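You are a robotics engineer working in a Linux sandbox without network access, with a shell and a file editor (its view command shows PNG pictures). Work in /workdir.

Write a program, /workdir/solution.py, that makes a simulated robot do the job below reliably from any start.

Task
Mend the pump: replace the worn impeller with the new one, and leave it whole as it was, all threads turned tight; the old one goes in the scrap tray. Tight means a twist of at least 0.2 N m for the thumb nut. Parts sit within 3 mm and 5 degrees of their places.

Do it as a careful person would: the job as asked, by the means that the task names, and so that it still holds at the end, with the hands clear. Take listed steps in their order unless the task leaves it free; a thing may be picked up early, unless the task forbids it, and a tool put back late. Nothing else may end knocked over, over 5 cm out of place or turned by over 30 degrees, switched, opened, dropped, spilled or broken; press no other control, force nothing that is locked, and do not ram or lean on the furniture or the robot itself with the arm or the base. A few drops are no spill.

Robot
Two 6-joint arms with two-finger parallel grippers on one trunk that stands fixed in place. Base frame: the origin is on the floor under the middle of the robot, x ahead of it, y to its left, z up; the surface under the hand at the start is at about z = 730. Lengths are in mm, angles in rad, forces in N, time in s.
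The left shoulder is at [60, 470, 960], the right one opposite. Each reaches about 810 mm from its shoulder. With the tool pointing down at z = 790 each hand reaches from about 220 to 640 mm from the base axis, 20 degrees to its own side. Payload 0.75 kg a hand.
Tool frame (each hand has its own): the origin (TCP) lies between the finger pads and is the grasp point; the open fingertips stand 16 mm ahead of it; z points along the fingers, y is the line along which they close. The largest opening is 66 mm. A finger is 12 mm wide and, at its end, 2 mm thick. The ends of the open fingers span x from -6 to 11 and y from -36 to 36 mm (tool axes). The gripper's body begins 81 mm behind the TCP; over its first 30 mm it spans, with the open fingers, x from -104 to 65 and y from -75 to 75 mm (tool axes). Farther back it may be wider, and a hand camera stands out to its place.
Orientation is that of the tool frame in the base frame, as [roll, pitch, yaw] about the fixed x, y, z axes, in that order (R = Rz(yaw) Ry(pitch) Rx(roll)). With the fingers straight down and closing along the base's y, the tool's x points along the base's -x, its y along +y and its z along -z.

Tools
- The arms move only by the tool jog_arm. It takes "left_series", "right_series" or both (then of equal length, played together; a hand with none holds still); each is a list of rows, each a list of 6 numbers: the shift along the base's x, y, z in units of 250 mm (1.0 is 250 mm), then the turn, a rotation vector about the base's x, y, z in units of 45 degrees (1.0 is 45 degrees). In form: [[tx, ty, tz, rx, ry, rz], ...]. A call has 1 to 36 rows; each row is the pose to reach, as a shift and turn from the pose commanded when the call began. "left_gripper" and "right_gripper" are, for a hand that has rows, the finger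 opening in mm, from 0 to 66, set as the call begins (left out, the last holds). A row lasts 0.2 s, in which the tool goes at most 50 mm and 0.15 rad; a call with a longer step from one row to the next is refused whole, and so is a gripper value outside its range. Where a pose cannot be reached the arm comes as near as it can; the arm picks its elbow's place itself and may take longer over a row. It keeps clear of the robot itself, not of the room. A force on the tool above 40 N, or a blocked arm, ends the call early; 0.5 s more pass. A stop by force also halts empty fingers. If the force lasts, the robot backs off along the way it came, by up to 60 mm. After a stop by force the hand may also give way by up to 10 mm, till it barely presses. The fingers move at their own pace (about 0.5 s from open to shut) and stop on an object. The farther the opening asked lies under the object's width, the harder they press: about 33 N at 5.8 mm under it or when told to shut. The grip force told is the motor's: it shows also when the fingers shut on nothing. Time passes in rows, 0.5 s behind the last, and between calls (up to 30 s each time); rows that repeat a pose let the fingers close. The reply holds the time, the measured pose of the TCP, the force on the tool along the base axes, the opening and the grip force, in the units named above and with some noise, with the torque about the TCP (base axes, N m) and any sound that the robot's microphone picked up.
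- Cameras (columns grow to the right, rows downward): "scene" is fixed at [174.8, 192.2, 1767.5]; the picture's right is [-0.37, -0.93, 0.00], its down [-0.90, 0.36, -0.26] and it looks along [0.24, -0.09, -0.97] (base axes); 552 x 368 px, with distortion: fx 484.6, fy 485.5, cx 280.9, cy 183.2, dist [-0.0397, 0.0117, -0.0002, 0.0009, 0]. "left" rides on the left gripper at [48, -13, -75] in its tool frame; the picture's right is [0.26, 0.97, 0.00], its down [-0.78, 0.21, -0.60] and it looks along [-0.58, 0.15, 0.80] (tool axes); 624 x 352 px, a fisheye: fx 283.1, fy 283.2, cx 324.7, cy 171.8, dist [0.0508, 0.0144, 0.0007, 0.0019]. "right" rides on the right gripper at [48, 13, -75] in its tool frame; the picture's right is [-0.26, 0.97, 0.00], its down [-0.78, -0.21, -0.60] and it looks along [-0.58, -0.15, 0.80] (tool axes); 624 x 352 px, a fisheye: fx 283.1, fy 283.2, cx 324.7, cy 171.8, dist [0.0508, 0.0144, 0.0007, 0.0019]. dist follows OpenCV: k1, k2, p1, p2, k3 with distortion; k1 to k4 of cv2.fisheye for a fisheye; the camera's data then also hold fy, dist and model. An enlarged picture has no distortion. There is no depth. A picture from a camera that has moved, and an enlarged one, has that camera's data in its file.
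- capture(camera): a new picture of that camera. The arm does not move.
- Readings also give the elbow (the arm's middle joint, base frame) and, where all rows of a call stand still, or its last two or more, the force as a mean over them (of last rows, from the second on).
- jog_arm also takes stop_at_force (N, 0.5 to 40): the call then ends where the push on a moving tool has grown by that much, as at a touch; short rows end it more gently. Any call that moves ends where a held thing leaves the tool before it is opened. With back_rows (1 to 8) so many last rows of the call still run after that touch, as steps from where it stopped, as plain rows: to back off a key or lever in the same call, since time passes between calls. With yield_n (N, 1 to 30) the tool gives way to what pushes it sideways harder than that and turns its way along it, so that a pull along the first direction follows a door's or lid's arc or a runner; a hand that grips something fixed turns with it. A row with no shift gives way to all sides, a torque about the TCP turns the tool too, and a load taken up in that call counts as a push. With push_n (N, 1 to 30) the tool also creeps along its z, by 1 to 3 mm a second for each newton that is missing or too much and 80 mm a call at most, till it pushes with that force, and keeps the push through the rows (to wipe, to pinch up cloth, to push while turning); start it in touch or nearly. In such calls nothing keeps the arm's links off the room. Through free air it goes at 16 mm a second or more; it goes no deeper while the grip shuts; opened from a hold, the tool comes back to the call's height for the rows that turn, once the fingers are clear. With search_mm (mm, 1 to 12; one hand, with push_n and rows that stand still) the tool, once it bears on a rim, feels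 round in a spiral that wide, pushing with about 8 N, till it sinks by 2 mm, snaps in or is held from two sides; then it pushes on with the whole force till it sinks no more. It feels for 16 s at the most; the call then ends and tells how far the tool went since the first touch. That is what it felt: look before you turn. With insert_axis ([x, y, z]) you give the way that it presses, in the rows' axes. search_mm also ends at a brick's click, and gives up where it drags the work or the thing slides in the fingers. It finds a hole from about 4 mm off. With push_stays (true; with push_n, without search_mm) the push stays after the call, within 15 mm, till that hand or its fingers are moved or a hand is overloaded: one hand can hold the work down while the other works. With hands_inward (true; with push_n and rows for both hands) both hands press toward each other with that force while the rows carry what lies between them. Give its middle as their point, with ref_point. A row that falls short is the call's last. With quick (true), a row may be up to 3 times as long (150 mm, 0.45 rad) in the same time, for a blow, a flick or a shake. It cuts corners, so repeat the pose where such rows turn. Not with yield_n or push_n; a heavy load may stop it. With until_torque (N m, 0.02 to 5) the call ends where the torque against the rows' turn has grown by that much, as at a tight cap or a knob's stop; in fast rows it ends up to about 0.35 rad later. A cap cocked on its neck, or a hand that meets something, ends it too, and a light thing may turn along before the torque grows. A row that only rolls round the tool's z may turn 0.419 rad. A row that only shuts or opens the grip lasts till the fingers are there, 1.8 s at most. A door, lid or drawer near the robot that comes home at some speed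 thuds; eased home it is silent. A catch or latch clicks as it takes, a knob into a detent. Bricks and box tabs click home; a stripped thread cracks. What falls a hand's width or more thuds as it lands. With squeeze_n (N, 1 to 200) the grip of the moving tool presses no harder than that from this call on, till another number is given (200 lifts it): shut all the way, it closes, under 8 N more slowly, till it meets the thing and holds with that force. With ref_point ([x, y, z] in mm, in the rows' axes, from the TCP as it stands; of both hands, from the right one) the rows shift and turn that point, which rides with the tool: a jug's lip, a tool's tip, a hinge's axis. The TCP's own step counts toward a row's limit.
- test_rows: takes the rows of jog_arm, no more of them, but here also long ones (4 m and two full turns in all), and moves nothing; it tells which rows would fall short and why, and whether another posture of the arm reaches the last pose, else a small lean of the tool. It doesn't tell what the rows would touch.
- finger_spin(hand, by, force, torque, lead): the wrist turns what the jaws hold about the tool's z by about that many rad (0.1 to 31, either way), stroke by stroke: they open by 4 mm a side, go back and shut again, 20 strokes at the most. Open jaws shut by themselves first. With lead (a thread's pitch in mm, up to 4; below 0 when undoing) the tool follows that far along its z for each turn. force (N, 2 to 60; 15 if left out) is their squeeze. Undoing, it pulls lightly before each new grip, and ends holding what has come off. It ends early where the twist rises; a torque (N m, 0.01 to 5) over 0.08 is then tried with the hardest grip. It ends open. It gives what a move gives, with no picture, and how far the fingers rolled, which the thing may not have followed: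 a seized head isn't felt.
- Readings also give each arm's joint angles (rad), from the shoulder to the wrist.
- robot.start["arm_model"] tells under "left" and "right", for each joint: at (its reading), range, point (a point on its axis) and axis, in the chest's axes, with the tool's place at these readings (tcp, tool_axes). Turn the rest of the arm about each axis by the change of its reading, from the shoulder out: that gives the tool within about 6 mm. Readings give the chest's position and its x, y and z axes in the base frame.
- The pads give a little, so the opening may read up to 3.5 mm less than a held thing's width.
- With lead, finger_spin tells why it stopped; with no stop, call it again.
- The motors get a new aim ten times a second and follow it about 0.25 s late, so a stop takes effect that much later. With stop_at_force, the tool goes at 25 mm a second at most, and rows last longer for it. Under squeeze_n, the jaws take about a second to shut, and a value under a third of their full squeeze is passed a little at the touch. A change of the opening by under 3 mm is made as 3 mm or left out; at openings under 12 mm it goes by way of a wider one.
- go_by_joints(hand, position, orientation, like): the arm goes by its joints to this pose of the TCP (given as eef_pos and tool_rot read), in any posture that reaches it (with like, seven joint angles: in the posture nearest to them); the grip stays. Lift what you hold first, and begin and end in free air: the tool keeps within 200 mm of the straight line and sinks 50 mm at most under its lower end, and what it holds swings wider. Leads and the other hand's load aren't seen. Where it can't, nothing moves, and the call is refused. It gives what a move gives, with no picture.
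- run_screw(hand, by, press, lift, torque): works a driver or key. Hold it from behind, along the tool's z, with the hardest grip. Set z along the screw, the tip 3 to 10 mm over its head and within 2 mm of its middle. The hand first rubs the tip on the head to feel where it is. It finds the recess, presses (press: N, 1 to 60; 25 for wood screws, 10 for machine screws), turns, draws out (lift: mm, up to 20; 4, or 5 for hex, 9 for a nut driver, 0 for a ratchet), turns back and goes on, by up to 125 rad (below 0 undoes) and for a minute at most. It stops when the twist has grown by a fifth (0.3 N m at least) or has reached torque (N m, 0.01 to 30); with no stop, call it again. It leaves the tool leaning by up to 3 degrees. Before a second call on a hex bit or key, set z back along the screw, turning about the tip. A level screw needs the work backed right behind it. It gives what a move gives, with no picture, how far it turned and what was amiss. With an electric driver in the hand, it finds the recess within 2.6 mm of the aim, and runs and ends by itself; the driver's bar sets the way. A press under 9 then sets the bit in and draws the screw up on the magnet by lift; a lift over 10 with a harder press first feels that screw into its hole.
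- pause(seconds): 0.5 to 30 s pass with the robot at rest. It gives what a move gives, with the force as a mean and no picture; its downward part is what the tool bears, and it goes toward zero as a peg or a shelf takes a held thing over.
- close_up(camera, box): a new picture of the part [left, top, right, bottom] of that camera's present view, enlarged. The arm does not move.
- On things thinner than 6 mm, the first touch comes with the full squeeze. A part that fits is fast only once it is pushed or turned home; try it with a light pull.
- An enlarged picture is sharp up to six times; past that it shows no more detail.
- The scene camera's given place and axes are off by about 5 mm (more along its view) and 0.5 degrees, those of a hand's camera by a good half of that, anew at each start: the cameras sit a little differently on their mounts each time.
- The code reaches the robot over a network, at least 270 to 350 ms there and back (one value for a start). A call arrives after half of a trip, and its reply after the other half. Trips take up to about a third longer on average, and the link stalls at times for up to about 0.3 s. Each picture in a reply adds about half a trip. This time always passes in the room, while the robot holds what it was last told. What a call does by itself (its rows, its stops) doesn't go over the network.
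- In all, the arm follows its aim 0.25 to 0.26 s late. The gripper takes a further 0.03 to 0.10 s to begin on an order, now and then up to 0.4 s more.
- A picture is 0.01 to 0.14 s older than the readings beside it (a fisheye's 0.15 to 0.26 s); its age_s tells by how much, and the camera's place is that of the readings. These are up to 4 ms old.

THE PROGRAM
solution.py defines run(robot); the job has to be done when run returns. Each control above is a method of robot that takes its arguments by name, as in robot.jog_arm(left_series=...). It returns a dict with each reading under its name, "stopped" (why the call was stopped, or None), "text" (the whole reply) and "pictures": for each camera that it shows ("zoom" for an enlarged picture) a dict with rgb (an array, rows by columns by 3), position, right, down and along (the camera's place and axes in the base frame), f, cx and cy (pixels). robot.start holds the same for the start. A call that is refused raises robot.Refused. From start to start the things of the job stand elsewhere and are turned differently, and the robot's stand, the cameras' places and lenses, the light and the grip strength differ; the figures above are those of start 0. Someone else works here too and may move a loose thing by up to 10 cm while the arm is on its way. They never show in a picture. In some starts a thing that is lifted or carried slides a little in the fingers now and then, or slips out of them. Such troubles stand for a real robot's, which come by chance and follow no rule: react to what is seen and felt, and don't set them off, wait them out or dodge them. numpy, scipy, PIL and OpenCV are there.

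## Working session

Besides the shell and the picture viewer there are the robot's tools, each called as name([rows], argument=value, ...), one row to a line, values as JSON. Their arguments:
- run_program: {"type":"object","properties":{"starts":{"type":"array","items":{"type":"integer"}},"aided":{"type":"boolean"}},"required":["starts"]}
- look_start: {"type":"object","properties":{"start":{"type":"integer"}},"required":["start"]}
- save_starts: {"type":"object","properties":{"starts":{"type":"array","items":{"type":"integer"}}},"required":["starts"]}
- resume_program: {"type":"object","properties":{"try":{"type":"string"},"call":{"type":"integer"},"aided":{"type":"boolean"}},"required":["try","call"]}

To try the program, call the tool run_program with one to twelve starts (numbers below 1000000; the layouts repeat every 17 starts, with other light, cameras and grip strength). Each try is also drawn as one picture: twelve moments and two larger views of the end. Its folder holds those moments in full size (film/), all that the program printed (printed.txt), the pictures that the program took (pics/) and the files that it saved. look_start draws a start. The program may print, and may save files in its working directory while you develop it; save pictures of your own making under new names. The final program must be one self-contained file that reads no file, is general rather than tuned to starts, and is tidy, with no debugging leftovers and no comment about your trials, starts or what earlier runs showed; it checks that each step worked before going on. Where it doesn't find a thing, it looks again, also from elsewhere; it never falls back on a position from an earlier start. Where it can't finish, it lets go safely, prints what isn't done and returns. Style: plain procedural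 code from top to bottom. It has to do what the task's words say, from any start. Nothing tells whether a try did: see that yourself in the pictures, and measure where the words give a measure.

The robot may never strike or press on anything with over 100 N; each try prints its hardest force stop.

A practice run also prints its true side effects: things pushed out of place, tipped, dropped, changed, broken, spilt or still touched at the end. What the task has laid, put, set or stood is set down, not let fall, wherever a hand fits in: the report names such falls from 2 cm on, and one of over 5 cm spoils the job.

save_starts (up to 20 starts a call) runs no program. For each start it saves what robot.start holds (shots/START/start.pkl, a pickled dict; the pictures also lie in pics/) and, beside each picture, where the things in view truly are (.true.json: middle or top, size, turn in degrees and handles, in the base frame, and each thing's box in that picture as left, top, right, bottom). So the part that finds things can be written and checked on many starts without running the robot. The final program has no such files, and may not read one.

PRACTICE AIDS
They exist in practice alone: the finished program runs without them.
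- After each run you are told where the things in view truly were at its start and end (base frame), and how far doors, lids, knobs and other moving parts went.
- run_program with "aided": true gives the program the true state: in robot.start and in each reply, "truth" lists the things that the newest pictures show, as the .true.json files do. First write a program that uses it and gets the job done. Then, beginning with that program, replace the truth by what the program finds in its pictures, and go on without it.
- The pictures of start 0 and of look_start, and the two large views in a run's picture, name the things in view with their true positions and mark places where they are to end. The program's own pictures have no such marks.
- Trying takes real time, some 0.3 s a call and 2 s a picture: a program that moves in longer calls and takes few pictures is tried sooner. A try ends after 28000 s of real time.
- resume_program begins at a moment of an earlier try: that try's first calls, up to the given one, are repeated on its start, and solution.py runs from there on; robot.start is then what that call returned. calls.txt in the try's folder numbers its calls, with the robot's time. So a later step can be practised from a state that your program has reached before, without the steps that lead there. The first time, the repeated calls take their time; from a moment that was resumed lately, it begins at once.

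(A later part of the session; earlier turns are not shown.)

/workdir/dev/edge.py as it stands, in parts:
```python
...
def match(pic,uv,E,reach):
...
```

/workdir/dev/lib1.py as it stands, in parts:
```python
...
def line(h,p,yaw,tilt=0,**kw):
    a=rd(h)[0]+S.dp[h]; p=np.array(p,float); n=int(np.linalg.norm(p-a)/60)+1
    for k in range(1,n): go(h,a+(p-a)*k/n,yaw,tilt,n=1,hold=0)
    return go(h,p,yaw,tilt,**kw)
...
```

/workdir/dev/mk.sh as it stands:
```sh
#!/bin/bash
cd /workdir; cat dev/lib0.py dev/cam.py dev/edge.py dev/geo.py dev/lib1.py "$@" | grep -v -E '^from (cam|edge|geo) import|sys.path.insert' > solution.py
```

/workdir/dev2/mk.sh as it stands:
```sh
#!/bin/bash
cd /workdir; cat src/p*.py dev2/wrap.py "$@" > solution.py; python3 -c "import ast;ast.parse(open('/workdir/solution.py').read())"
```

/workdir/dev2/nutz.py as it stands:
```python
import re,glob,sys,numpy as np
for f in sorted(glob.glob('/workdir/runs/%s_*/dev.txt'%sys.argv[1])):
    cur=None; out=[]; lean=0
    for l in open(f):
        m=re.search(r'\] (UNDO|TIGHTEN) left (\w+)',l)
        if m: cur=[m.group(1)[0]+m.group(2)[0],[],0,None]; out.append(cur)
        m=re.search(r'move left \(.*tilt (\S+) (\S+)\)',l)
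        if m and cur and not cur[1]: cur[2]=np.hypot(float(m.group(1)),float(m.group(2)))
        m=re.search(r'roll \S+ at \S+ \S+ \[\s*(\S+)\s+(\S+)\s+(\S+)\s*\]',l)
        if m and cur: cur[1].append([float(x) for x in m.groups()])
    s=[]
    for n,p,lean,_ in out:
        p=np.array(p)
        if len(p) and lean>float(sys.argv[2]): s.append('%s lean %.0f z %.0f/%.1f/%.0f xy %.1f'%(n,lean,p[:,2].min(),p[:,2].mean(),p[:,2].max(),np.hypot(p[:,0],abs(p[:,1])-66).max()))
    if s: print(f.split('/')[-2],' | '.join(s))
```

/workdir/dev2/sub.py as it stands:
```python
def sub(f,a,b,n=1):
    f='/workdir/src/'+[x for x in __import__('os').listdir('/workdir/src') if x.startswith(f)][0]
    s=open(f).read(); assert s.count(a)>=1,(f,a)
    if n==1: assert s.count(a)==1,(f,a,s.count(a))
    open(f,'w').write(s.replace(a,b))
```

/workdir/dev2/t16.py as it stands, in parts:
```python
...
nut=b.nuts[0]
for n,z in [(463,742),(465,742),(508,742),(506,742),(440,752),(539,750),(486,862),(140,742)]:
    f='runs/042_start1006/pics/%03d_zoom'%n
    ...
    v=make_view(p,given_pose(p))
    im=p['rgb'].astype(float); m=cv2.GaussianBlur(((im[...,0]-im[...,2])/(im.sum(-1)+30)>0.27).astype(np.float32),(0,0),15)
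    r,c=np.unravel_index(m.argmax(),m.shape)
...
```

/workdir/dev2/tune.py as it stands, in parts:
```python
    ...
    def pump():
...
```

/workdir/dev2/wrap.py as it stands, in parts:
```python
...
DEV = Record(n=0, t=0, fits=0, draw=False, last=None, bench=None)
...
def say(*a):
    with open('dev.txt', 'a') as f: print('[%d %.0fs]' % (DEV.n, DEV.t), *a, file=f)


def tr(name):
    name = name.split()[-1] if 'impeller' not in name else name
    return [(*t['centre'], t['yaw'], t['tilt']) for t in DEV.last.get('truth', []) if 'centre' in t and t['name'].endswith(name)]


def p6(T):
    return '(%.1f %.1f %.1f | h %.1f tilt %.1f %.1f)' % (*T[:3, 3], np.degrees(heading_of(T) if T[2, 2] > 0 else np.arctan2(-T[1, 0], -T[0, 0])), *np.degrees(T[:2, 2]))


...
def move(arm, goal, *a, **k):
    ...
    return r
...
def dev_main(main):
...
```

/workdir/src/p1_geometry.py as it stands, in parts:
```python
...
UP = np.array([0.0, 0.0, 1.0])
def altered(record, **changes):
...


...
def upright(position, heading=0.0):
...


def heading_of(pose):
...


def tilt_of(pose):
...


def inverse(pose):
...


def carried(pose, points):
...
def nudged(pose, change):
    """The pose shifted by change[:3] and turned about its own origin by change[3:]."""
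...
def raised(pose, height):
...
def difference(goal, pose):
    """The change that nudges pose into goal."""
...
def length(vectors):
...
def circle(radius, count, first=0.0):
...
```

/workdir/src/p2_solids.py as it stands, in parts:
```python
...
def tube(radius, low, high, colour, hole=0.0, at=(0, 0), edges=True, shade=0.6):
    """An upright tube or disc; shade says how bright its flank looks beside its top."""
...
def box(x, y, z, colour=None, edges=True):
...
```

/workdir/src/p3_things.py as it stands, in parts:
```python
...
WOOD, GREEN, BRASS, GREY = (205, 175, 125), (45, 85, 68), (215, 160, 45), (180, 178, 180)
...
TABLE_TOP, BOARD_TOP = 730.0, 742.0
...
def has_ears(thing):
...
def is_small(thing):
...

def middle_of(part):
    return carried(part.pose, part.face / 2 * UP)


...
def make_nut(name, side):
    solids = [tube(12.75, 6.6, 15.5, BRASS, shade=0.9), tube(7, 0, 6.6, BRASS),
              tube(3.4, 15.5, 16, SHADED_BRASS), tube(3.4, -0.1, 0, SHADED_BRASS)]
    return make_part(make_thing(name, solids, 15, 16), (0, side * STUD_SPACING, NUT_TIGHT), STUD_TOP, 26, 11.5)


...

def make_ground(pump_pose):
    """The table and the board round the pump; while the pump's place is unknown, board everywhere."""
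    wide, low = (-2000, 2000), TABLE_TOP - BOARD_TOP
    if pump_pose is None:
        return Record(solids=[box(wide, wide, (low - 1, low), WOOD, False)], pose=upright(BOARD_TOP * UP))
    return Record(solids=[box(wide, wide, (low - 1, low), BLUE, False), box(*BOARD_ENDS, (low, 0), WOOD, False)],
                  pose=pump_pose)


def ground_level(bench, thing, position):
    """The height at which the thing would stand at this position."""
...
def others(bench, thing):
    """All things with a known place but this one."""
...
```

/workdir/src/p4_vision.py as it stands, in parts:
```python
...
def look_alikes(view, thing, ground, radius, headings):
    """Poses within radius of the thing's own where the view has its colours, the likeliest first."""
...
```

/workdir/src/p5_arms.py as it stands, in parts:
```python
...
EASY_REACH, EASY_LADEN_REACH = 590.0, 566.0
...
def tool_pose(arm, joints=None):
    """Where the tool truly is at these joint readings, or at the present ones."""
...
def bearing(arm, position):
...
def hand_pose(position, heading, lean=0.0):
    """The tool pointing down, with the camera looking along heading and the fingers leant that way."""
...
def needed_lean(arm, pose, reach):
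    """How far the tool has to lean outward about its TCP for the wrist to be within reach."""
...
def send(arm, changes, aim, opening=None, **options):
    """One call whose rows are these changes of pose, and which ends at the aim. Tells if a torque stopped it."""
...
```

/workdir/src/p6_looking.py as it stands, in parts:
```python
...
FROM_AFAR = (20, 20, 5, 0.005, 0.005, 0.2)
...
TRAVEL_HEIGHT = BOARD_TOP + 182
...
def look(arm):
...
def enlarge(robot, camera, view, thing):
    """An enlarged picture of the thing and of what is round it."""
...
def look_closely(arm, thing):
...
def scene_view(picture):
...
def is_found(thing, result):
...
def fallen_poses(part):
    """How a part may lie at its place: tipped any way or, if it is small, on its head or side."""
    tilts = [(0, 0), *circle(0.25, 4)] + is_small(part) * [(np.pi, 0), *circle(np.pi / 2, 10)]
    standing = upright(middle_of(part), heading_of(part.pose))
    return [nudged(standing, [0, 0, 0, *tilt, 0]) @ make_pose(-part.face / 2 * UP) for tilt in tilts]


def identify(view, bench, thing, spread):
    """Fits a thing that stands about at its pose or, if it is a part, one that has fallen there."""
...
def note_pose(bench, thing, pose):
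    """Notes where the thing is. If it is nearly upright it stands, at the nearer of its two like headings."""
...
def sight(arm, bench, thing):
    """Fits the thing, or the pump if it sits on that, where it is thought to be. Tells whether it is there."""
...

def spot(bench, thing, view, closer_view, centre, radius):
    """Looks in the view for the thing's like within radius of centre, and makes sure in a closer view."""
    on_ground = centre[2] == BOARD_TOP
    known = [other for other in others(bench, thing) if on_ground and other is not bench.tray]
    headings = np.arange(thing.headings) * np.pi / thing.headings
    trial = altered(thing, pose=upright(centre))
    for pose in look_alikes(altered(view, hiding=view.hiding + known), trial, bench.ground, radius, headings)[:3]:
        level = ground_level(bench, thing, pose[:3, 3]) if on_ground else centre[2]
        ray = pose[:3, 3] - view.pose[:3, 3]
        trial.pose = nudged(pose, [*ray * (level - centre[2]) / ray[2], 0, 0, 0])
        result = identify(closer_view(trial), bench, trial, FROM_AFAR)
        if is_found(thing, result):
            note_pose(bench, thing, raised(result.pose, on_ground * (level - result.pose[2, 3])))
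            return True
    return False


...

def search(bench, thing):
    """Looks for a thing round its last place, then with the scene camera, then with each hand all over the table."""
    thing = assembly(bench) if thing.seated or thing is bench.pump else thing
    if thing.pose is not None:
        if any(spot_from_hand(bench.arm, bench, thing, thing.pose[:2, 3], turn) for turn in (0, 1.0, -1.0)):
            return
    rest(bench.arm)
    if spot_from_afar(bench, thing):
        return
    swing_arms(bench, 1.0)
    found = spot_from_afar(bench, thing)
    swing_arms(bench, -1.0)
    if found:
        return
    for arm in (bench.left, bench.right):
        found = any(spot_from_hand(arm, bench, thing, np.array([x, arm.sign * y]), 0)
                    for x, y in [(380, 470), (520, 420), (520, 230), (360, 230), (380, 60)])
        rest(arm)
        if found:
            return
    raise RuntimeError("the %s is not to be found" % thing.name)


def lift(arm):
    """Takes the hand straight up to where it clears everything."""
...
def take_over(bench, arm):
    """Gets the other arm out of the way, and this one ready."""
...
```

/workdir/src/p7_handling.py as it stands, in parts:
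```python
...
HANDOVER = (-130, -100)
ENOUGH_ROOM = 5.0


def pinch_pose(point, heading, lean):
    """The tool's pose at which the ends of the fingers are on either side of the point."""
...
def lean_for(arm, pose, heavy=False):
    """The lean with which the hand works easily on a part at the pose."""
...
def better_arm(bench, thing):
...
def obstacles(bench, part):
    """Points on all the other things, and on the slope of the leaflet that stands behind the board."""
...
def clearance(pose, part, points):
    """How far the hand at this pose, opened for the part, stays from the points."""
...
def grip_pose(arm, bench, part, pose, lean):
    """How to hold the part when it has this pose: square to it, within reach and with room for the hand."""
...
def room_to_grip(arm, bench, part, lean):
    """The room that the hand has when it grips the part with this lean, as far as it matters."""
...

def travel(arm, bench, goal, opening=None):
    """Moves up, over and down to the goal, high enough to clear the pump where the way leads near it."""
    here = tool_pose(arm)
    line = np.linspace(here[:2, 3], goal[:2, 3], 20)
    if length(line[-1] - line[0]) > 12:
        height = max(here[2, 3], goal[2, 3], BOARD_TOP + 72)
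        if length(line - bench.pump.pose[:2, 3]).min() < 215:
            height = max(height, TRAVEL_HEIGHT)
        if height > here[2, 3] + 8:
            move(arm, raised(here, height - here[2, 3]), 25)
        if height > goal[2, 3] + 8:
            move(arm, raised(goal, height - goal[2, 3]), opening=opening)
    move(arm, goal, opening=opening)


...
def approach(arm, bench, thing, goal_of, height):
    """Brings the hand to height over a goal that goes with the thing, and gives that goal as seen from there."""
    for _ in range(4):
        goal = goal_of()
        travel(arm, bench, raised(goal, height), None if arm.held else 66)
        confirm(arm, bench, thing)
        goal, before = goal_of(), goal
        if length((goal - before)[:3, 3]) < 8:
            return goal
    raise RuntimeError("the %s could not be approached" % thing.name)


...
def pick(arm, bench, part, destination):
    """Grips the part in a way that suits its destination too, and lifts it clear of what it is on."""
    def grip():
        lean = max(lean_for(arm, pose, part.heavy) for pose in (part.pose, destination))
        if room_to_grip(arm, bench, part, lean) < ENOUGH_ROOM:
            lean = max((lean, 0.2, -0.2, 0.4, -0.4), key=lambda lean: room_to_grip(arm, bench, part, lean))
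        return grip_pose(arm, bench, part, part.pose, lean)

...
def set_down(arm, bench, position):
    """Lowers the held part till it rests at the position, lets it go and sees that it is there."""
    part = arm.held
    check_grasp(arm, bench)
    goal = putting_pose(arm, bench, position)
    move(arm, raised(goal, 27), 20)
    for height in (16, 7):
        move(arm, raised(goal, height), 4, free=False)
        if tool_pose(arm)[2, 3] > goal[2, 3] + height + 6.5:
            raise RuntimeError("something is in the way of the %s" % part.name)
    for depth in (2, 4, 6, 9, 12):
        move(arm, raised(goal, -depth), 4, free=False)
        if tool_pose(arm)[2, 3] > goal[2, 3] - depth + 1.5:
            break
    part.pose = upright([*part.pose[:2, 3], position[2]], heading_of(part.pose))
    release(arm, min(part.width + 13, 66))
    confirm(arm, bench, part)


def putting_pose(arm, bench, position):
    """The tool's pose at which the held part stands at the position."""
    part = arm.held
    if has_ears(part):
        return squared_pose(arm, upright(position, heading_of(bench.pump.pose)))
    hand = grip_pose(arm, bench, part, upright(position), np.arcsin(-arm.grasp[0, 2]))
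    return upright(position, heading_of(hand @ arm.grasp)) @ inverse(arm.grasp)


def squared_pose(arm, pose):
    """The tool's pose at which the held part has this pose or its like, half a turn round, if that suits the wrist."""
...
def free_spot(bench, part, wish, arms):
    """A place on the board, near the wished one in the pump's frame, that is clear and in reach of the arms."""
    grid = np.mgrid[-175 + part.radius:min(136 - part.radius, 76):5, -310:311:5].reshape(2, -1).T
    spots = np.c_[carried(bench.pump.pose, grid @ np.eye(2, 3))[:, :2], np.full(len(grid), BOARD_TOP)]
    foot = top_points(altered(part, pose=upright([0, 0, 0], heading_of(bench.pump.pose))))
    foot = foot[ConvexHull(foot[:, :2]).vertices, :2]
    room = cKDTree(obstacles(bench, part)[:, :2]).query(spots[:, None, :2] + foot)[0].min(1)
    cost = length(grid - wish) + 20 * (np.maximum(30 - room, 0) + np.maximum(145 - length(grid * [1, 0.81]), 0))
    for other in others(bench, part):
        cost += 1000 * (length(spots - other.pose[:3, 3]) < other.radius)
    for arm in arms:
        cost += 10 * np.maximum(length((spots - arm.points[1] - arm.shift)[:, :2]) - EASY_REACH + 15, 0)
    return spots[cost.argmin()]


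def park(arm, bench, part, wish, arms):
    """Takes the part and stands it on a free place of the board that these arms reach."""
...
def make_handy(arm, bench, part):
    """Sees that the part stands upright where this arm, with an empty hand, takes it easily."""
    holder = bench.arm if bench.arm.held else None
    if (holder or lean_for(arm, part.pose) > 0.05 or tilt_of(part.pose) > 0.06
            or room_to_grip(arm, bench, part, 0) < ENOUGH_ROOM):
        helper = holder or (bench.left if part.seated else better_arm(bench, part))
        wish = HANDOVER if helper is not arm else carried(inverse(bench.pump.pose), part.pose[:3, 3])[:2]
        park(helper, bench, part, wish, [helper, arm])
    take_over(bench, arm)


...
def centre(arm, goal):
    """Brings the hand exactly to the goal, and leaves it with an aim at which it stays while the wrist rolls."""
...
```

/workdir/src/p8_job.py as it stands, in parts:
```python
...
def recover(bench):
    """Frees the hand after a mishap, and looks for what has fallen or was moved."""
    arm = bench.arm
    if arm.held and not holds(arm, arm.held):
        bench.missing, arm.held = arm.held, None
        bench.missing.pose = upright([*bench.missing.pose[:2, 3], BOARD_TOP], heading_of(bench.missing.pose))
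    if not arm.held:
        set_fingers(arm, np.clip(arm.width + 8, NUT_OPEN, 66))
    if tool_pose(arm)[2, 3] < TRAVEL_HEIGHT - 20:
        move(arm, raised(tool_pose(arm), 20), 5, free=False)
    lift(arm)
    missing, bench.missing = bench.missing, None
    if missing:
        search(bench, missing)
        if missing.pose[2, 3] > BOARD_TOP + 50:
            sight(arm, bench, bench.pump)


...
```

View /workdir/v.png

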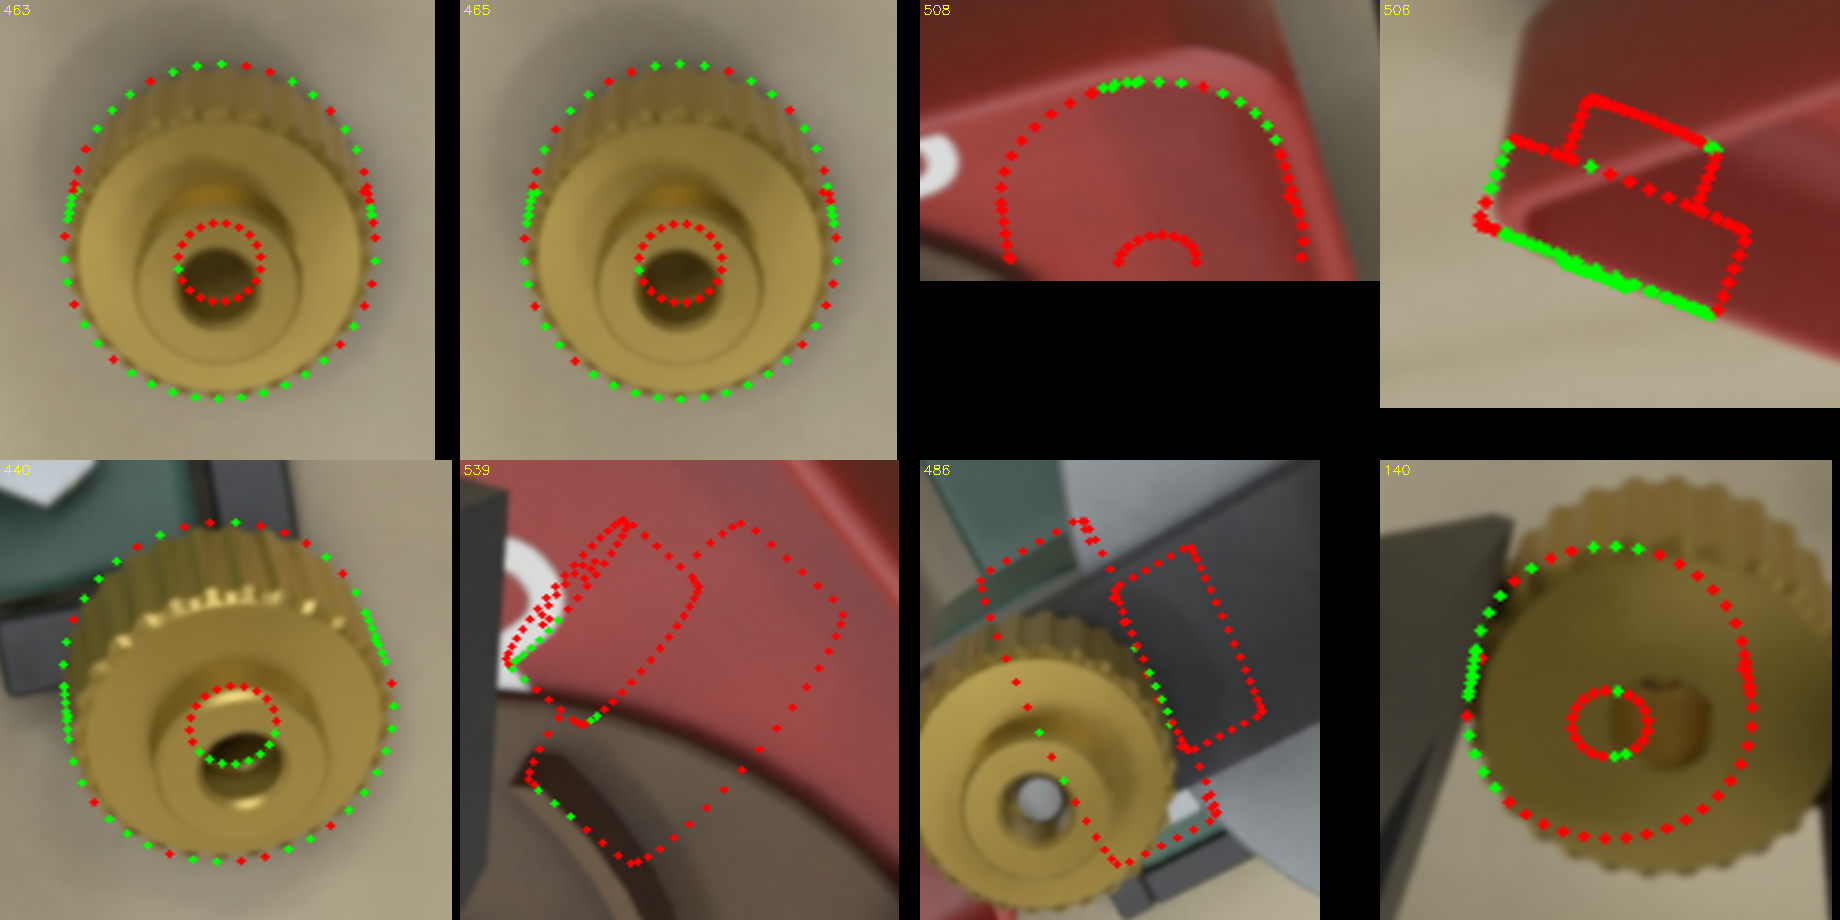

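```bash
cd /workdir && python3 - <<'E'
exec(open('dev2/sub.py').read())
sub('p3','''tube(7, 0, 6.6, BRASS),''','''tube(7, 0, 6.6, BRASS, shade=0.9),''')
s=open('dev2/t16.py').read()
s=s.replace("((im[...,0]-im[...,2])/(im.sum(-1)+30)>0.27)","((im[...,1]-im[...,2])/(im.sum(-1)+30)>0.2)").replace(",(140,742)",",(532,750)")
open('dev2/t16.py','w').write(s)
E
python3 dev2/t16.py
```

```text
463 upright 0.83 best 0.99 n75 tilt 177 [380.47 258.52 751.26] 0.79/7 0.68/22 0.83/13 0.82/12 0.69/17 0.99/177 0.26/85 0.37/90 0.62/96 0.53/102 0.57/93 0.55/95 0.50/88 0.44/91 0.34/86 0.31/92
465 upright 0.84 best 1.00 n76 tilt 177 [380.62 258.71 751.61] 0.80/7 0.68/17 0.83/13 0.79/13 0.72/19 1.00/177 0.24/85 0.34/89 0.65/96 0.55/103 0.61/93 0.54/95 0.49/87 0.30/83 0.32/88 0.28/91
508 upright 0.80 best 0.97 n74 tilt 177 [375.64   1.3  750.17] 0.83/4 0.82/13 0.79/14 0.77/9 0.59/20 0.97/177 0.61/94 0.59/95 0.60/97 0.52/92 0.64/93 0.34/87 0.30/87 0.35/90 0.26/87 0.34/88
506 upright 0.44 best 0.83 n71 tilt 179 [374.39  -1.84 745.16] 0.44/6 0.45/19 0.39/18 0.72/14 0.72/15 0.83/179 0.63/97 0.58/90 0.52/95 0.53/100 0.38/92 0.27/86 0.61/95 0.43/91 0.27/91 0.44/93
440 upright 0.64 best 0.83 n64 tilt 21 [418.29 218.68 752.18] 0.75/3 0.64/9 0.53/26 0.83/21 0.74/1 0.73/176 0.27/85 0.23/81 0.38/91 0.28/99 0.39/90 0.52/75 0.38/88 0.41/83 0.35/81 0.39/78
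539 upright 0.00 best 0.00 n0 tilt 0 [488.4  18.8 758. ] 0.54/11 0.51/14 0.54/12 0.76/25 0.57/15 0.60/167 0.39/87 0.52/104 0.42/93 0.49/99 0.62/83 0.28/89 0.29/93 0.28/92 0.24/92 0.23/92
486 upright 0.00 best 0.40 n6 tilt 90 [472.57  72.12 870.04] 0.28/3 0.70/17 0.36/12 0.36/15 0.37/20 0.78/177 0.44/91 0.45/96 0.39/96 0.36/90 0.26/90 0.23/83 0.25/92 0.27/89 0.32/79 0.29/87
532 upright 0.00 best 0.00 n0 tilt 0 [489.37  14.57 758.  ] 0.62/14 0.61/14 0.67/20 0.64/16 0.65/21 0.63/162 0.54/96 0.55/99 0.48/95 0.42/79 0.59/77 0.65/64 0.51/66 0.56/69 0.46/78 0.38/87
```

View /workdir/v.png

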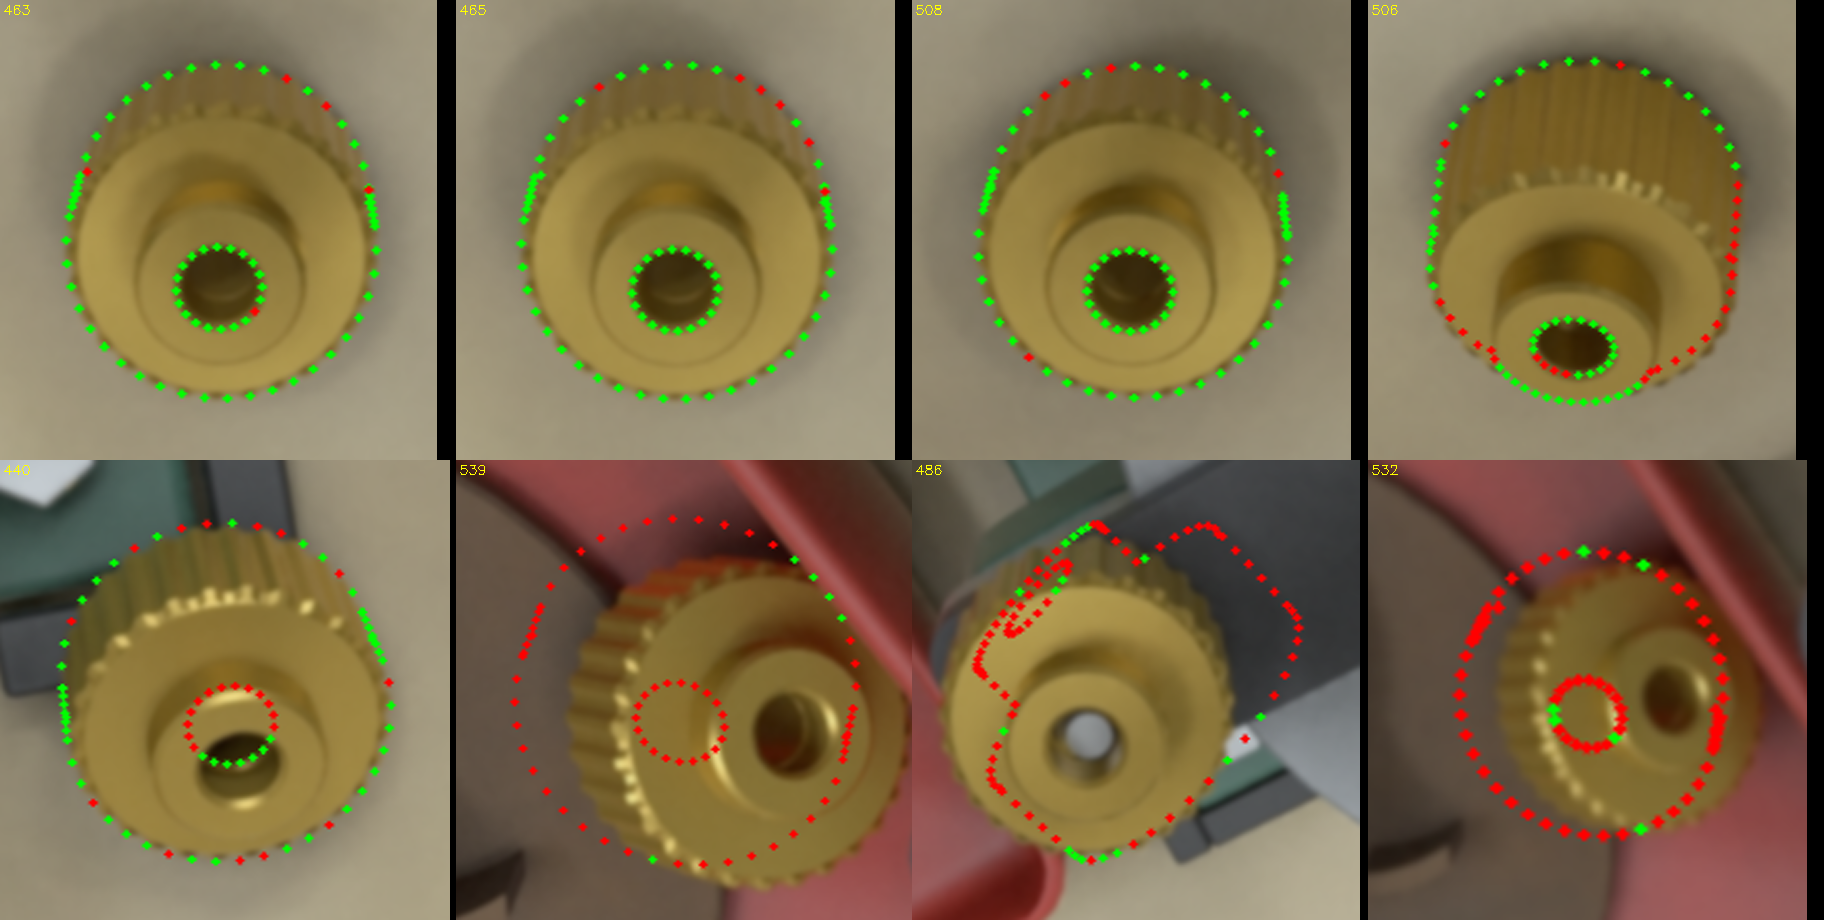

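```bash
cd /workdir && python3 - <<'E'
exec(open('dev2/sub.py').read())
sub('p6','''    tilts = [(0, 0), *circle(0.25, 4)] + is_small(part) * [(np.pi, 0), *circle(np.pi / 2, 10)]
''','''    tilts = [(0, 0), *circle(0.25, 4), *circle(0.6, 6)]
    if is_small(part):
        tilts += [(np.pi, 0), *circle(np.pi / 2, 10), *circle(2.7, 5)]
''')
s=open('src/p6_looking.py').read()
a=s.index('def spot(bench'); b=s.index('def search(')
s=s[:a]+'''def guesses(bench, thing, view, centre, radius):
    """Poses within radius of centre at which the view shows the thing's like.

    On the ground, what is known to stand there is left out; higher up, the thing is seen against the dark pump.
    """
    on_ground = centre[2] == BOARD_TOP
    if on_ground:
        known, ground = [other for other in others(bench, thing) if other is not bench.tray], bench.ground
    else:
        known, ground = [nut for nut in bench.nuts if nut is not thing], make_plane(centre[2], GREEN)
    headings = np.arange(thing.headings) * np.pi / thing.headings
    trial = altered(thing, pose=upright(centre))
    for pose in look_alikes(altered(view, hiding=view.hiding + known), trial, ground, radius, headings)[:3]:
        level = ground_level(bench, thing, pose[:3, 3]) if on_ground else centre[2]
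        ray = pose[:3, 3] - view.pose[:3, 3]
        yield nudged(pose, [*ray * (level - centre[2]) / ray[2], 0, 0, 0])


def spot(bench, thing, poses, closer_view):
    """Makes sure in a closer view of each pose whether the thing is there. Gives its pose, or None."""
    for pose in poses:
        trial = altered(thing, pose=pose)
        result = identify(closer_view(trial), bench, trial, FROM_AFAR)
        if is_found(thing, result):
            return result.pose


def spot_from_afar(bench, thing):
    view = scene_view(bench.robot.capture(camera="scene")["pictures"]["scene"])
    pose = spot(bench, thing, guesses(bench, thing, view, np.array([430, 50, BOARD_TOP]), 420),
                lambda trial: scene_view(enlarge(bench.robot, "scene", view, trial)))
    if pose is not None:
        note_pose(bench, thing, upright([*pose[:2, 3], ground_level(bench, thing, pose[:3, 3])], heading_of(pose)))
    return pose is not None


def spot_from_hand(arm, bench, thing, place, turn):
    """Looks for the thing round the place, from above and from the side given by turn. A part may lie on the pump."""
    def poses():
        near_pump = thing.seat is not None and length(place - bench.pump.pose[:2, 3]) < 200
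        if near_pump:
            yield bench.pump.pose @ thing.seat
        yield from guesses(bench, thing, view, np.r_[place, BOARD_TOP], 150)
        if near_pump:
            for height in (thing.entry, thing.entry - 11, thing.seat[2, 3], 8, 85, 135):
                yield from guesses(bench, thing, view, carried(bench.pump.pose, height * UP), 90)

    heading = bearing(arm, np.r_[place, 0]) + turn
    lift(arm)
    move(arm, hand_pose([*(place - circle(60, 1, heading)[0]), TRAVEL_HEIGHT + 40], heading),
         opening=None if arm.held else 66)
    view = look(arm)
    pose = spot(bench, thing, poses(), lambda trial: look_closely(arm, trial) if is_small(thing) else view)
    if pose is not None:
        note_pose(bench, thing, pose)
    return pose is not None


'''+s[b:]
open('src/p6_looking.py','w').write(s)
sub('p3','''def make_ground(pump_pose):''','''def make_plane(height, colour):
    return Record(solids=[box((-2000, 2000), (-2000, 2000), (-1, 0), colour, False)], pose=upright(height * UP))


def make_ground(pump_pose):''')
sub('p3','''        return Record(solids=[box(wide, wide, (low - 1, low), WOOD, False)], pose=upright(BOARD_TOP * UP))
''','''        return make_plane(TABLE_TOP, WOOD)
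''')
sub('p3','''def middle_of(part):''','''def is_overturned(part):
    return is_small(part) and tilt_of(part.pose) > 0.5


def middle_of(part):''')
# handling
sub('p7','''ENOUGH_ROOM = 5.0
''','''ENOUGH_ROOM = 5.0
MOST_LEAN = 0.66
''')
sub('p7','''def travel(arm, bench, goal, opening=None):''','''def turning_pose(arm, point, lean):
    """A pose of the hand that leans sideways, as the wrist swings most easily."""
    return pinch_pose(point, bearing(arm, point) + np.pi / 2, lean)


def turning_grip(arm, bench, part):
    """A grip of an overturned part from which the hand can swing it up as far as room and reach allow."""
    point, points = middle_of(part) + 2 * UP, obstacles(bench, part)

    def merit(choice):
        grip = pinch_pose(point, bearing(arm, point) + choice[0], choice[1])
        axis = part.pose[:3, 2] @ grip[:3, :3]
        return (min(clearance(grip, part, points), 10) - 100 * max(abs(axis[1]), 0.1) - abs(choice[0] - np.pi / 2)
                - 6 * max(np.arccos(-axis[2]), MOST_LEAN) - 200 * needed_lean(arm, grip, EASY_REACH))

    turn, lean = max(((turn, lean) for turn in np.arange(-1.5, 2.11, 0.1) for lean in (0, MOST_LEAN, -MOST_LEAN)
                      if turn > 1 or not lean), key=merit)
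    return pinch_pose(point, bearing(arm, point) + turn, lean)


def is_apart(pose, other, distance):
    """Whether two poses differ by more than the distance, with a turn counted as the way of a fingertip."""
    return length(difference(pose, other) * [1, 1, 1, 20, 20, 20]) > distance


def travel(arm, bench, goal, opening=None):''')
sub('p7','''    if length(line[-1] - line[0]) > 12:
''','''    if is_apart(raised(here, goal[2, 3] - here[2, 3]), goal, 12):
''')
sub('p7','''        if length((goal - before)[:3, 3]) < 8:
''','''        if not is_apart(goal, before, 8):
''')
sub('p7','''    def grip():
        lean = max(lean_for(arm, pose, part.heavy)''','''    def grip():
        if is_overturned(part):
            return turning_grip(arm, bench, part)
        lean = max(lean_for(arm, pose, part.heavy)''')
sub('p7','''    part.pose = upright([*part.pose[:2, 3], position[2]], heading_of(part.pose))
''','''    if not is_overturned(part):
        part.pose = upright([*part.pose[:2, 3], position[2]], heading_of(part.pose))
''')
sub('p7','''    """The tool's pose at which the held part stands at the position."""
    part = arm.held
    if has_ears(part):
        return squared_pose(arm, upright(position, heading_of(bench.pump.pose)))
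    hand = grip_pose(arm, bench, part, upright(position), np.arcsin(-arm.grasp[0, 2]))
''','''    """The tool's pose at which the held part stands at the position, or comes as near to upright as it can."""
    part, lean = arm.held, np.arctan2(-arm.grasp[0, 2], -arm.grasp[2, 2])
    if has_ears(part):
        return squared_pose(arm, upright(position, heading_of(bench.pump.pose)))
    if is_small(part) and abs(lean) > 0.5:
        return turning_pose(arm, position + part.width / 2 * UP, np.clip(lean, -MOST_LEAN, MOST_LEAN))
    hand = grip_pose(arm, bench, part, upright(position), lean)
''')
sub('p7','''    """A place on the board, near the wished one in the pump's frame, that is clear and in reach of the arms."""
''','''    """A place on the board, near the wished one in the pump's frame, that is clear and in reach of the arms."""
    def has_room(spot):
        return all(clearance(turning_pose(arms[0], spot + 10 * UP, lean), part, points) > 10
                   for lean in (-MOST_LEAN, MOST_LEAN) if is_overturned(part))

    points = obstacles(bench, part)
''')
sub('p7','''cKDTree(obstacles(bench, part)[:, :2])''','''cKDTree(points[:, :2])''')
sub('p7','''    return spots[cost.argmin()]''','''    return next(filter(has_room, spots[cost.argsort()]), spots[cost.argmin()])''')
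sub('p7','''    holder = bench.arm if bench.arm.held else None
    if (holder or lean_for(arm, part.pose) > 0.05 or tilt_of(part.pose) > 0.06
            or room_to_grip(arm, bench, part, 0) < ENOUGH_ROOM):
        helper = holder or (bench.left if part.seated else better_arm(bench, part))
        wish = HANDOVER if helper is not arm else carried(inverse(bench.pump.pose), part.pose[:3, 3])[:2]
        park(helper, bench, part, wish, [helper, arm])
    take_over(bench, arm)
''','''    def move_it(helper):
        wish = HANDOVER if helper is not arm else carried(inverse(bench.pump.pose), part.pose[:3, 3])[:2]
        park(helper, bench, part, wish, [helper, arm])

    if bench.arm.held:
        move_it(bench.arm)
    elif (lean_for(arm, part.pose) > 0.05 or tilt_of(part.pose) > 0.06
          or room_to_grip(arm, bench, part, 0) < ENOUGH_ROOM):
        move_it(bench.left if part.seated else better_arm(bench, part))
    for _ in range(4):
        if is_overturned(part):
            move_it(arm)
    if is_overturned(part):
        raise RuntimeError("the %s does not stand up" % part.name)
    take_over(bench, arm)
''')
sub('p8','''    missing, bench.missing = bench.missing, None
    if missing:
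        search(bench, missing)
        if missing.pose[2, 3] > BOARD_TOP + 50:
            sight(arm, bench, bench.pump)
''','''    if bench.missing:
        search(bench, bench.missing)
        if bench.missing.pose[2, 3] > BOARD_TOP + 50:
            sight(arm, bench, bench.pump)
        bench.missing = None
''')
E
awk 'length>120' src/*.py; cat dev2/x15.py | head -30
```

```text
_seating = seating_pose
ERR = [np.zeros(6)]
def seating_pose(arm, bench):
    return nudged(_seating(arm, bench), ERR[0])
_best_turn = best_turn
OLD = [False]
def best_turn(arm, part, pose):
    if OLD[0] and part.headings > 1:
        return wrapped(2 * (bearing(arm, DEV.bench.pump.pose[:3, 3]) + heading_of(pose) - heading_of(DEV.bench.pump.pose) - bearing(arm, pose[:3, 3]))) / 2
    return _best_turn(arm, part, pose)
NF = [0]
_feel2 = feel_for_hole
def feel_for_hole(*a):
    NF[0] += 1; return _feel2(*a)

def trial(bench, part, errors):
    arm = bench.left
    def over_seat():
        seat = bench.pump.pose @ part.seat
        heading = bearing(arm, seat[:3, 3]) + best_turn(arm, part, seat)
        return pinch_pose(carried(seat, part.pinch * UP), heading, lean_for(arm, seat, part.heavy))
    for e in errors:
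        if not arm.held:
            approach(arm, bench, bench.pump, over_seat, 65)
            pick(arm, bench, part, bench.pump.pose @ part.seat)
        ERR[0] = np.r_[e[0], e[1], 0, 0, 0, np.radians(e[2])]; NF[0] = 0; n0 = DEV.n; out = 'ok'
        try: insert(arm, bench)
        except RuntimeError as t: out = 'FAIL ' + str(t)[-12:]
        ERR[0] = np.zeros(6)
```

```bash
cd /workdir && cat > dev2/drop.py <<'E'

# ---- drop injector
RNG = np.random.default_rng()
DROP = Record(at=None, rows=0, step=-1, p=0.75)
_play = play
def play(arm, aims, opening=None):
    if arm.held and DROP.step != DEV.step:
        DROP.step, DROP.rows = DEV.step, 0
        DROP.at = None if RNG.random() > DROP.p else int(RNG.integers(3, 14) if RNG.random() < 0.25 else RNG.integers(10, 52))
    if not arm.held or DROP.at is None or DROP.rows + len(aims) < DROP.at:
        DROP.rows += len(aims)
        return _play(arm, aims, opening)
    k, DROP.at = max(DROP.at - DROP.rows, 1), None
    _play(arm, aims[:k], opening)
    part = arm.held
    say('DROP', part.name, 'row', DROP.rows + k, 'from', p6(inverse(DEV.bench.pump.pose) @ part.pose))
    arm.held = None
    _play(arm, [aims[min(k + i, len(aims) - 1)] for i in (0, 1, 1)], arm.width + 5)
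    if part.width < 60: send(arm, np.zeros((1, 6)), arm.aim, max(part.width + 3, arm.width))
    arm.held = part; part.pose = tool_pose(arm) @ arm.grasp
    arm.squeeze = 0
    raise RuntimeError("the %s slipped out of the fingers" % part.name)
_recover2 = recover
def recover(bench):
    if bench.arm.held and bench.arm.squeeze == 0: DEV.lost = bench.arm.held
    _recover2(bench)
    if getattr(DEV, 'lost', None):
        say('FOUND', DEV.lost.name, p6(DEV.lost.pose), 'tilt %.0f' % np.degrees(tilt_of(DEV.lost.pose)), tr(DEV.lost.name)); DEV.lost = None
run = dev_main(run)
E
cat > dev2/drops.py <<'E'
import sys,re,glob,os
for a in sys.argv[1:]:
  for run in sorted(glob.glob('/workdir/runs/%s*'%a)):
    L=open(run+'/dev.txt').read().split('\n'); print('==',os.path.basename(run),open(run+'/printed.txt').read().strip().split('\n')[-1][:60]); cur=None; step=''
    def flush():
        if cur: print('  ',' '.join(cur)[:330])
    for l in L:
        m=re.match(r'\[(\d+) (\d+)s\] +(.*)',l)
        if not m:
            if l.strip(): print(l[:140])
            continue
        n,t,x=m.groups()
        if x.startswith('CHECKPOINT'): flush(); cur=None; step=x.split()[1]; n0=int(n)
        if x.startswith('DROP'):
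            q=re.search(r'DROP (.*) row (\d+) from \((\S+) (\S+) (\S+)',x); cur=(cur or [step])+['@%s %s(%.0f,%.0f,%.0f)'%(n,q.group(1).split()[-1] if 'imp' not in x else q.group(1).split()[0],*map(float,q.groups()[2:]))]; skip=1
        elif x.startswith('FOUND'):
            q=re.search(r'\((\S+) (\S+) (\S+) .*\) tilt (\d+) (.*)',x); p=[float(v) for v in q.groups()[:3]]; T=eval(q.group(5)); T=min(T,key=lambda t:abs(t[0]-p[0])+abs(t[1]-p[1])) if T else None
            cur.append('-> @%s z%.0f t%s'%(n,p[2]-742,q.group(4))+(' [true %+.0f,%+.0f z%.0f t%d]'%(T[0]-p[0],T[1]-p[1],T[2]-742,T[4]) if T else ' [-]'))
        elif x.startswith('TROUBLE'):
            if cur and skip and 'slipped' in x: skip=0; continue
            cur=(cur or [step])+['| %s %s'%(n,re.sub(r'the |thumb |right |left ','',x[11:]))]; skip=0
    flush()
E
dev2/mk.sh dev2/drop.py
```

```text
(no output)
```

run_program(starts=[138,139], aided=true)

```text
start 138: the program ran to its end; ended at 2068 s after 1040 calls; force stops 0; side effects: none; picture: runs/046_start138/film.png
truly, at the start (base frame, mm): new impeller middle [617.0, -195.0, 753.0], turned 136.0 degrees; pump cover middle [529.0, 130.0, 852.0], turned -90.0 degrees; inlet strainer middle [529.0, 130.0, 863.0], turned -90.0 degrees; thumb nut middle [529.0, 196.0, 858.0], turned -90.0 degrees; thumb nut middle [529.0, 64.0, 858.0], turned -90.0 degrees; scrap tray top [439.0, -140.0, 746.0], turned -90.0 degrees; coolant pump middle [536.0, 130.0, 802.0], turned -90.0 degrees; pump board middle [509.0, 130.0, 742.0], turned -90.0 degrees; scrap tray middle [439.0, -140.0, 754.0], turned -90.0 degrees
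truly, at the end (base frame, mm): pump cover middle [529.0, 129.0, 852.0], turned -90.0 degrees; inlet strainer middle [529.0, 129.0, 863.0], turned -90.0 degrees; thumb nut middle [529.0, 196.0, 858.0], turned 92.0 degrees; thumb nut middle [528.0, 64.0, 858.0], turned 163.0 degrees; worn impeller middle [440.0, -139.0, 757.0], turned -118.0 degrees; scrap tray top [439.0, -140.0, 746.0], turned -90.0 degrees
Trouble: the right thumb nut slipped out of the fingers.
Trouble: the left thumb nut slipped out of the fingers.
Trouble: the strainer slipped out of the fingers.
Trouble: the cover slipped out of the fingers.
Trouble: the hub cap slipped out of the fingers.
Trouble: the worn impeller slipped out of the fingers.
Trouble: the new impeller slipped out of the fingers.
Trouble: the cover slipped out of the fingers.
Trouble: the right thumb nut slipped out of the fingers.
Trouble: the right thumb nut did not go on.
Trouble: the left thumb nut slipped out of the fingers.
The pump is mended.

start 139: the program ran to its end; ended at 1496 s after 674 calls; force stops 0; side effects: none; picture: runs/046_start139/film.png
truly, at the start (base frame, mm): new impeller middle [624.0, -146.0, 752.0], turned -8.0 degrees; pump cover middle [479.0, 130.0, 852.0], turned -90.0 degrees; inlet strainer middle [479.0, 130.0, 863.0], turned -90.0 degrees; thumb nut middle [479.0, 196.0, 858.0], turned -90.0 degrees; thumb nut middle [479.0, 64.0, 858.0], turned -90.0 degrees; scrap tray top [480.0, -37.0, 746.0], turned 93.0 degrees; scrap tray middle [480.0, -37.0, 754.0], turned 93.0 degrees; coolant pump middle [486.0, 130.0, 802.0], turned -90.0 degrees; pump board middle [459.0, 130.0, 742.0], turned -90.0 degrees
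truly, at the end (base frame, mm): pump cover middle [479.0, 131.0, 852.0], turned -90.0 degrees; inlet strainer middle [480.0, 130.0, 863.0], turned -91.0 degrees; thumb nut middle [480.0, 197.0, 858.0], turned 93.0 degrees; thumb nut middle [479.0, 65.0, 858.0], turned -177.0 degrees; worn impeller middle [481.0, -37.0, 757.0], turned -146.0 degrees; scrap tray top [480.0, -37.0, 746.0], turned 93.0 degrees
Trouble: the right thumb nut slipped out of the fingers.
Trouble: the left thumb nut slipped out of the fingers.
Trouble: the hub cap slipped out of the fingers.
Trouble: the new impeller slipped out of the fingers.
Trouble: the cover slipped out of the fingers.
Trouble: the strainer slipped out of the fingers.
Trouble: the right thumb nut slipped out of the fingers.
The pump is mended.
```

```bash
cd /workdir; python3 dev2/drops.py 046; python3 dev2/nutz.py 046 3
```

```text
== 046_start138 The pump is mended.
   01 @110 nut(-69,181,26) -> @119 z2 t0 [true +3,+3 z8 t0]
   02 @160 nut(0,171,159) -> @167 z2 t0 [true +2,+3 z8 t0]
   03 @177 strainer(-4,14,148) -> @183 z122 t0 [true -1,+3 z139 t2]
   04 @214 cover(-1,1,130) -> @221 z97 t0 [true -2,+3 z110 t0]
   05 @257 cap(-0,-0,166) -> @264 z100 t0 [true -3,+3 z108 t0]
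   06 @306 worn(-132,-128,17) -> @313 z-0 t0 [true -4,+6 z11 t0]
   07 @364 new(90,-322,92) -> @370 z3 t0 [true -10,-1 z11 t0]
   09 @464 cover(24,152,151) -> @469 z9 t11 [true +3,+3 z23 t11]
   11 @568 nut(-71,183,132) -> @575 z3 t0 [true +3,+3 z8 t0] | 595 insert nut did not go on
   12 @950 nut(-1,66,115) -> @959 z116 t0 [true +1,+2 z122 t0]
== 046_start139 The pump is mended.
   01 @59 nut(-26,28,160) -> @67 z115 t0 [true -2,+3 z112 t0]
   02 @140 nut(-4,181,0) -> @149 z2 t0 [true -10,+9 z8 t0]
   05 @198 cap(72,180,164) -> @205 z1 t0 [true -11,+10 z7 t0]
   07 @279 new(148,-271,52) -> @286 z-2 t12 [true -7,+8 z8 t13]
   09 @379 cover(-0,-2,136) -> @386 z97 t0 [true -8,+10 z110 t0]
   10 @430 strainer(-2,0,123) -> @438 z117 t29 [true -15,+10 z132 t29]
   11 @501 nut(-42,75,155) -> @517 z2 t0 [true -8,+8 z8 t0]
046_start138 Ur lean 11 z 128/132.1/138 xy 3.7 | Tr lean 11 z 129/132.3/138 xy 4.6
```

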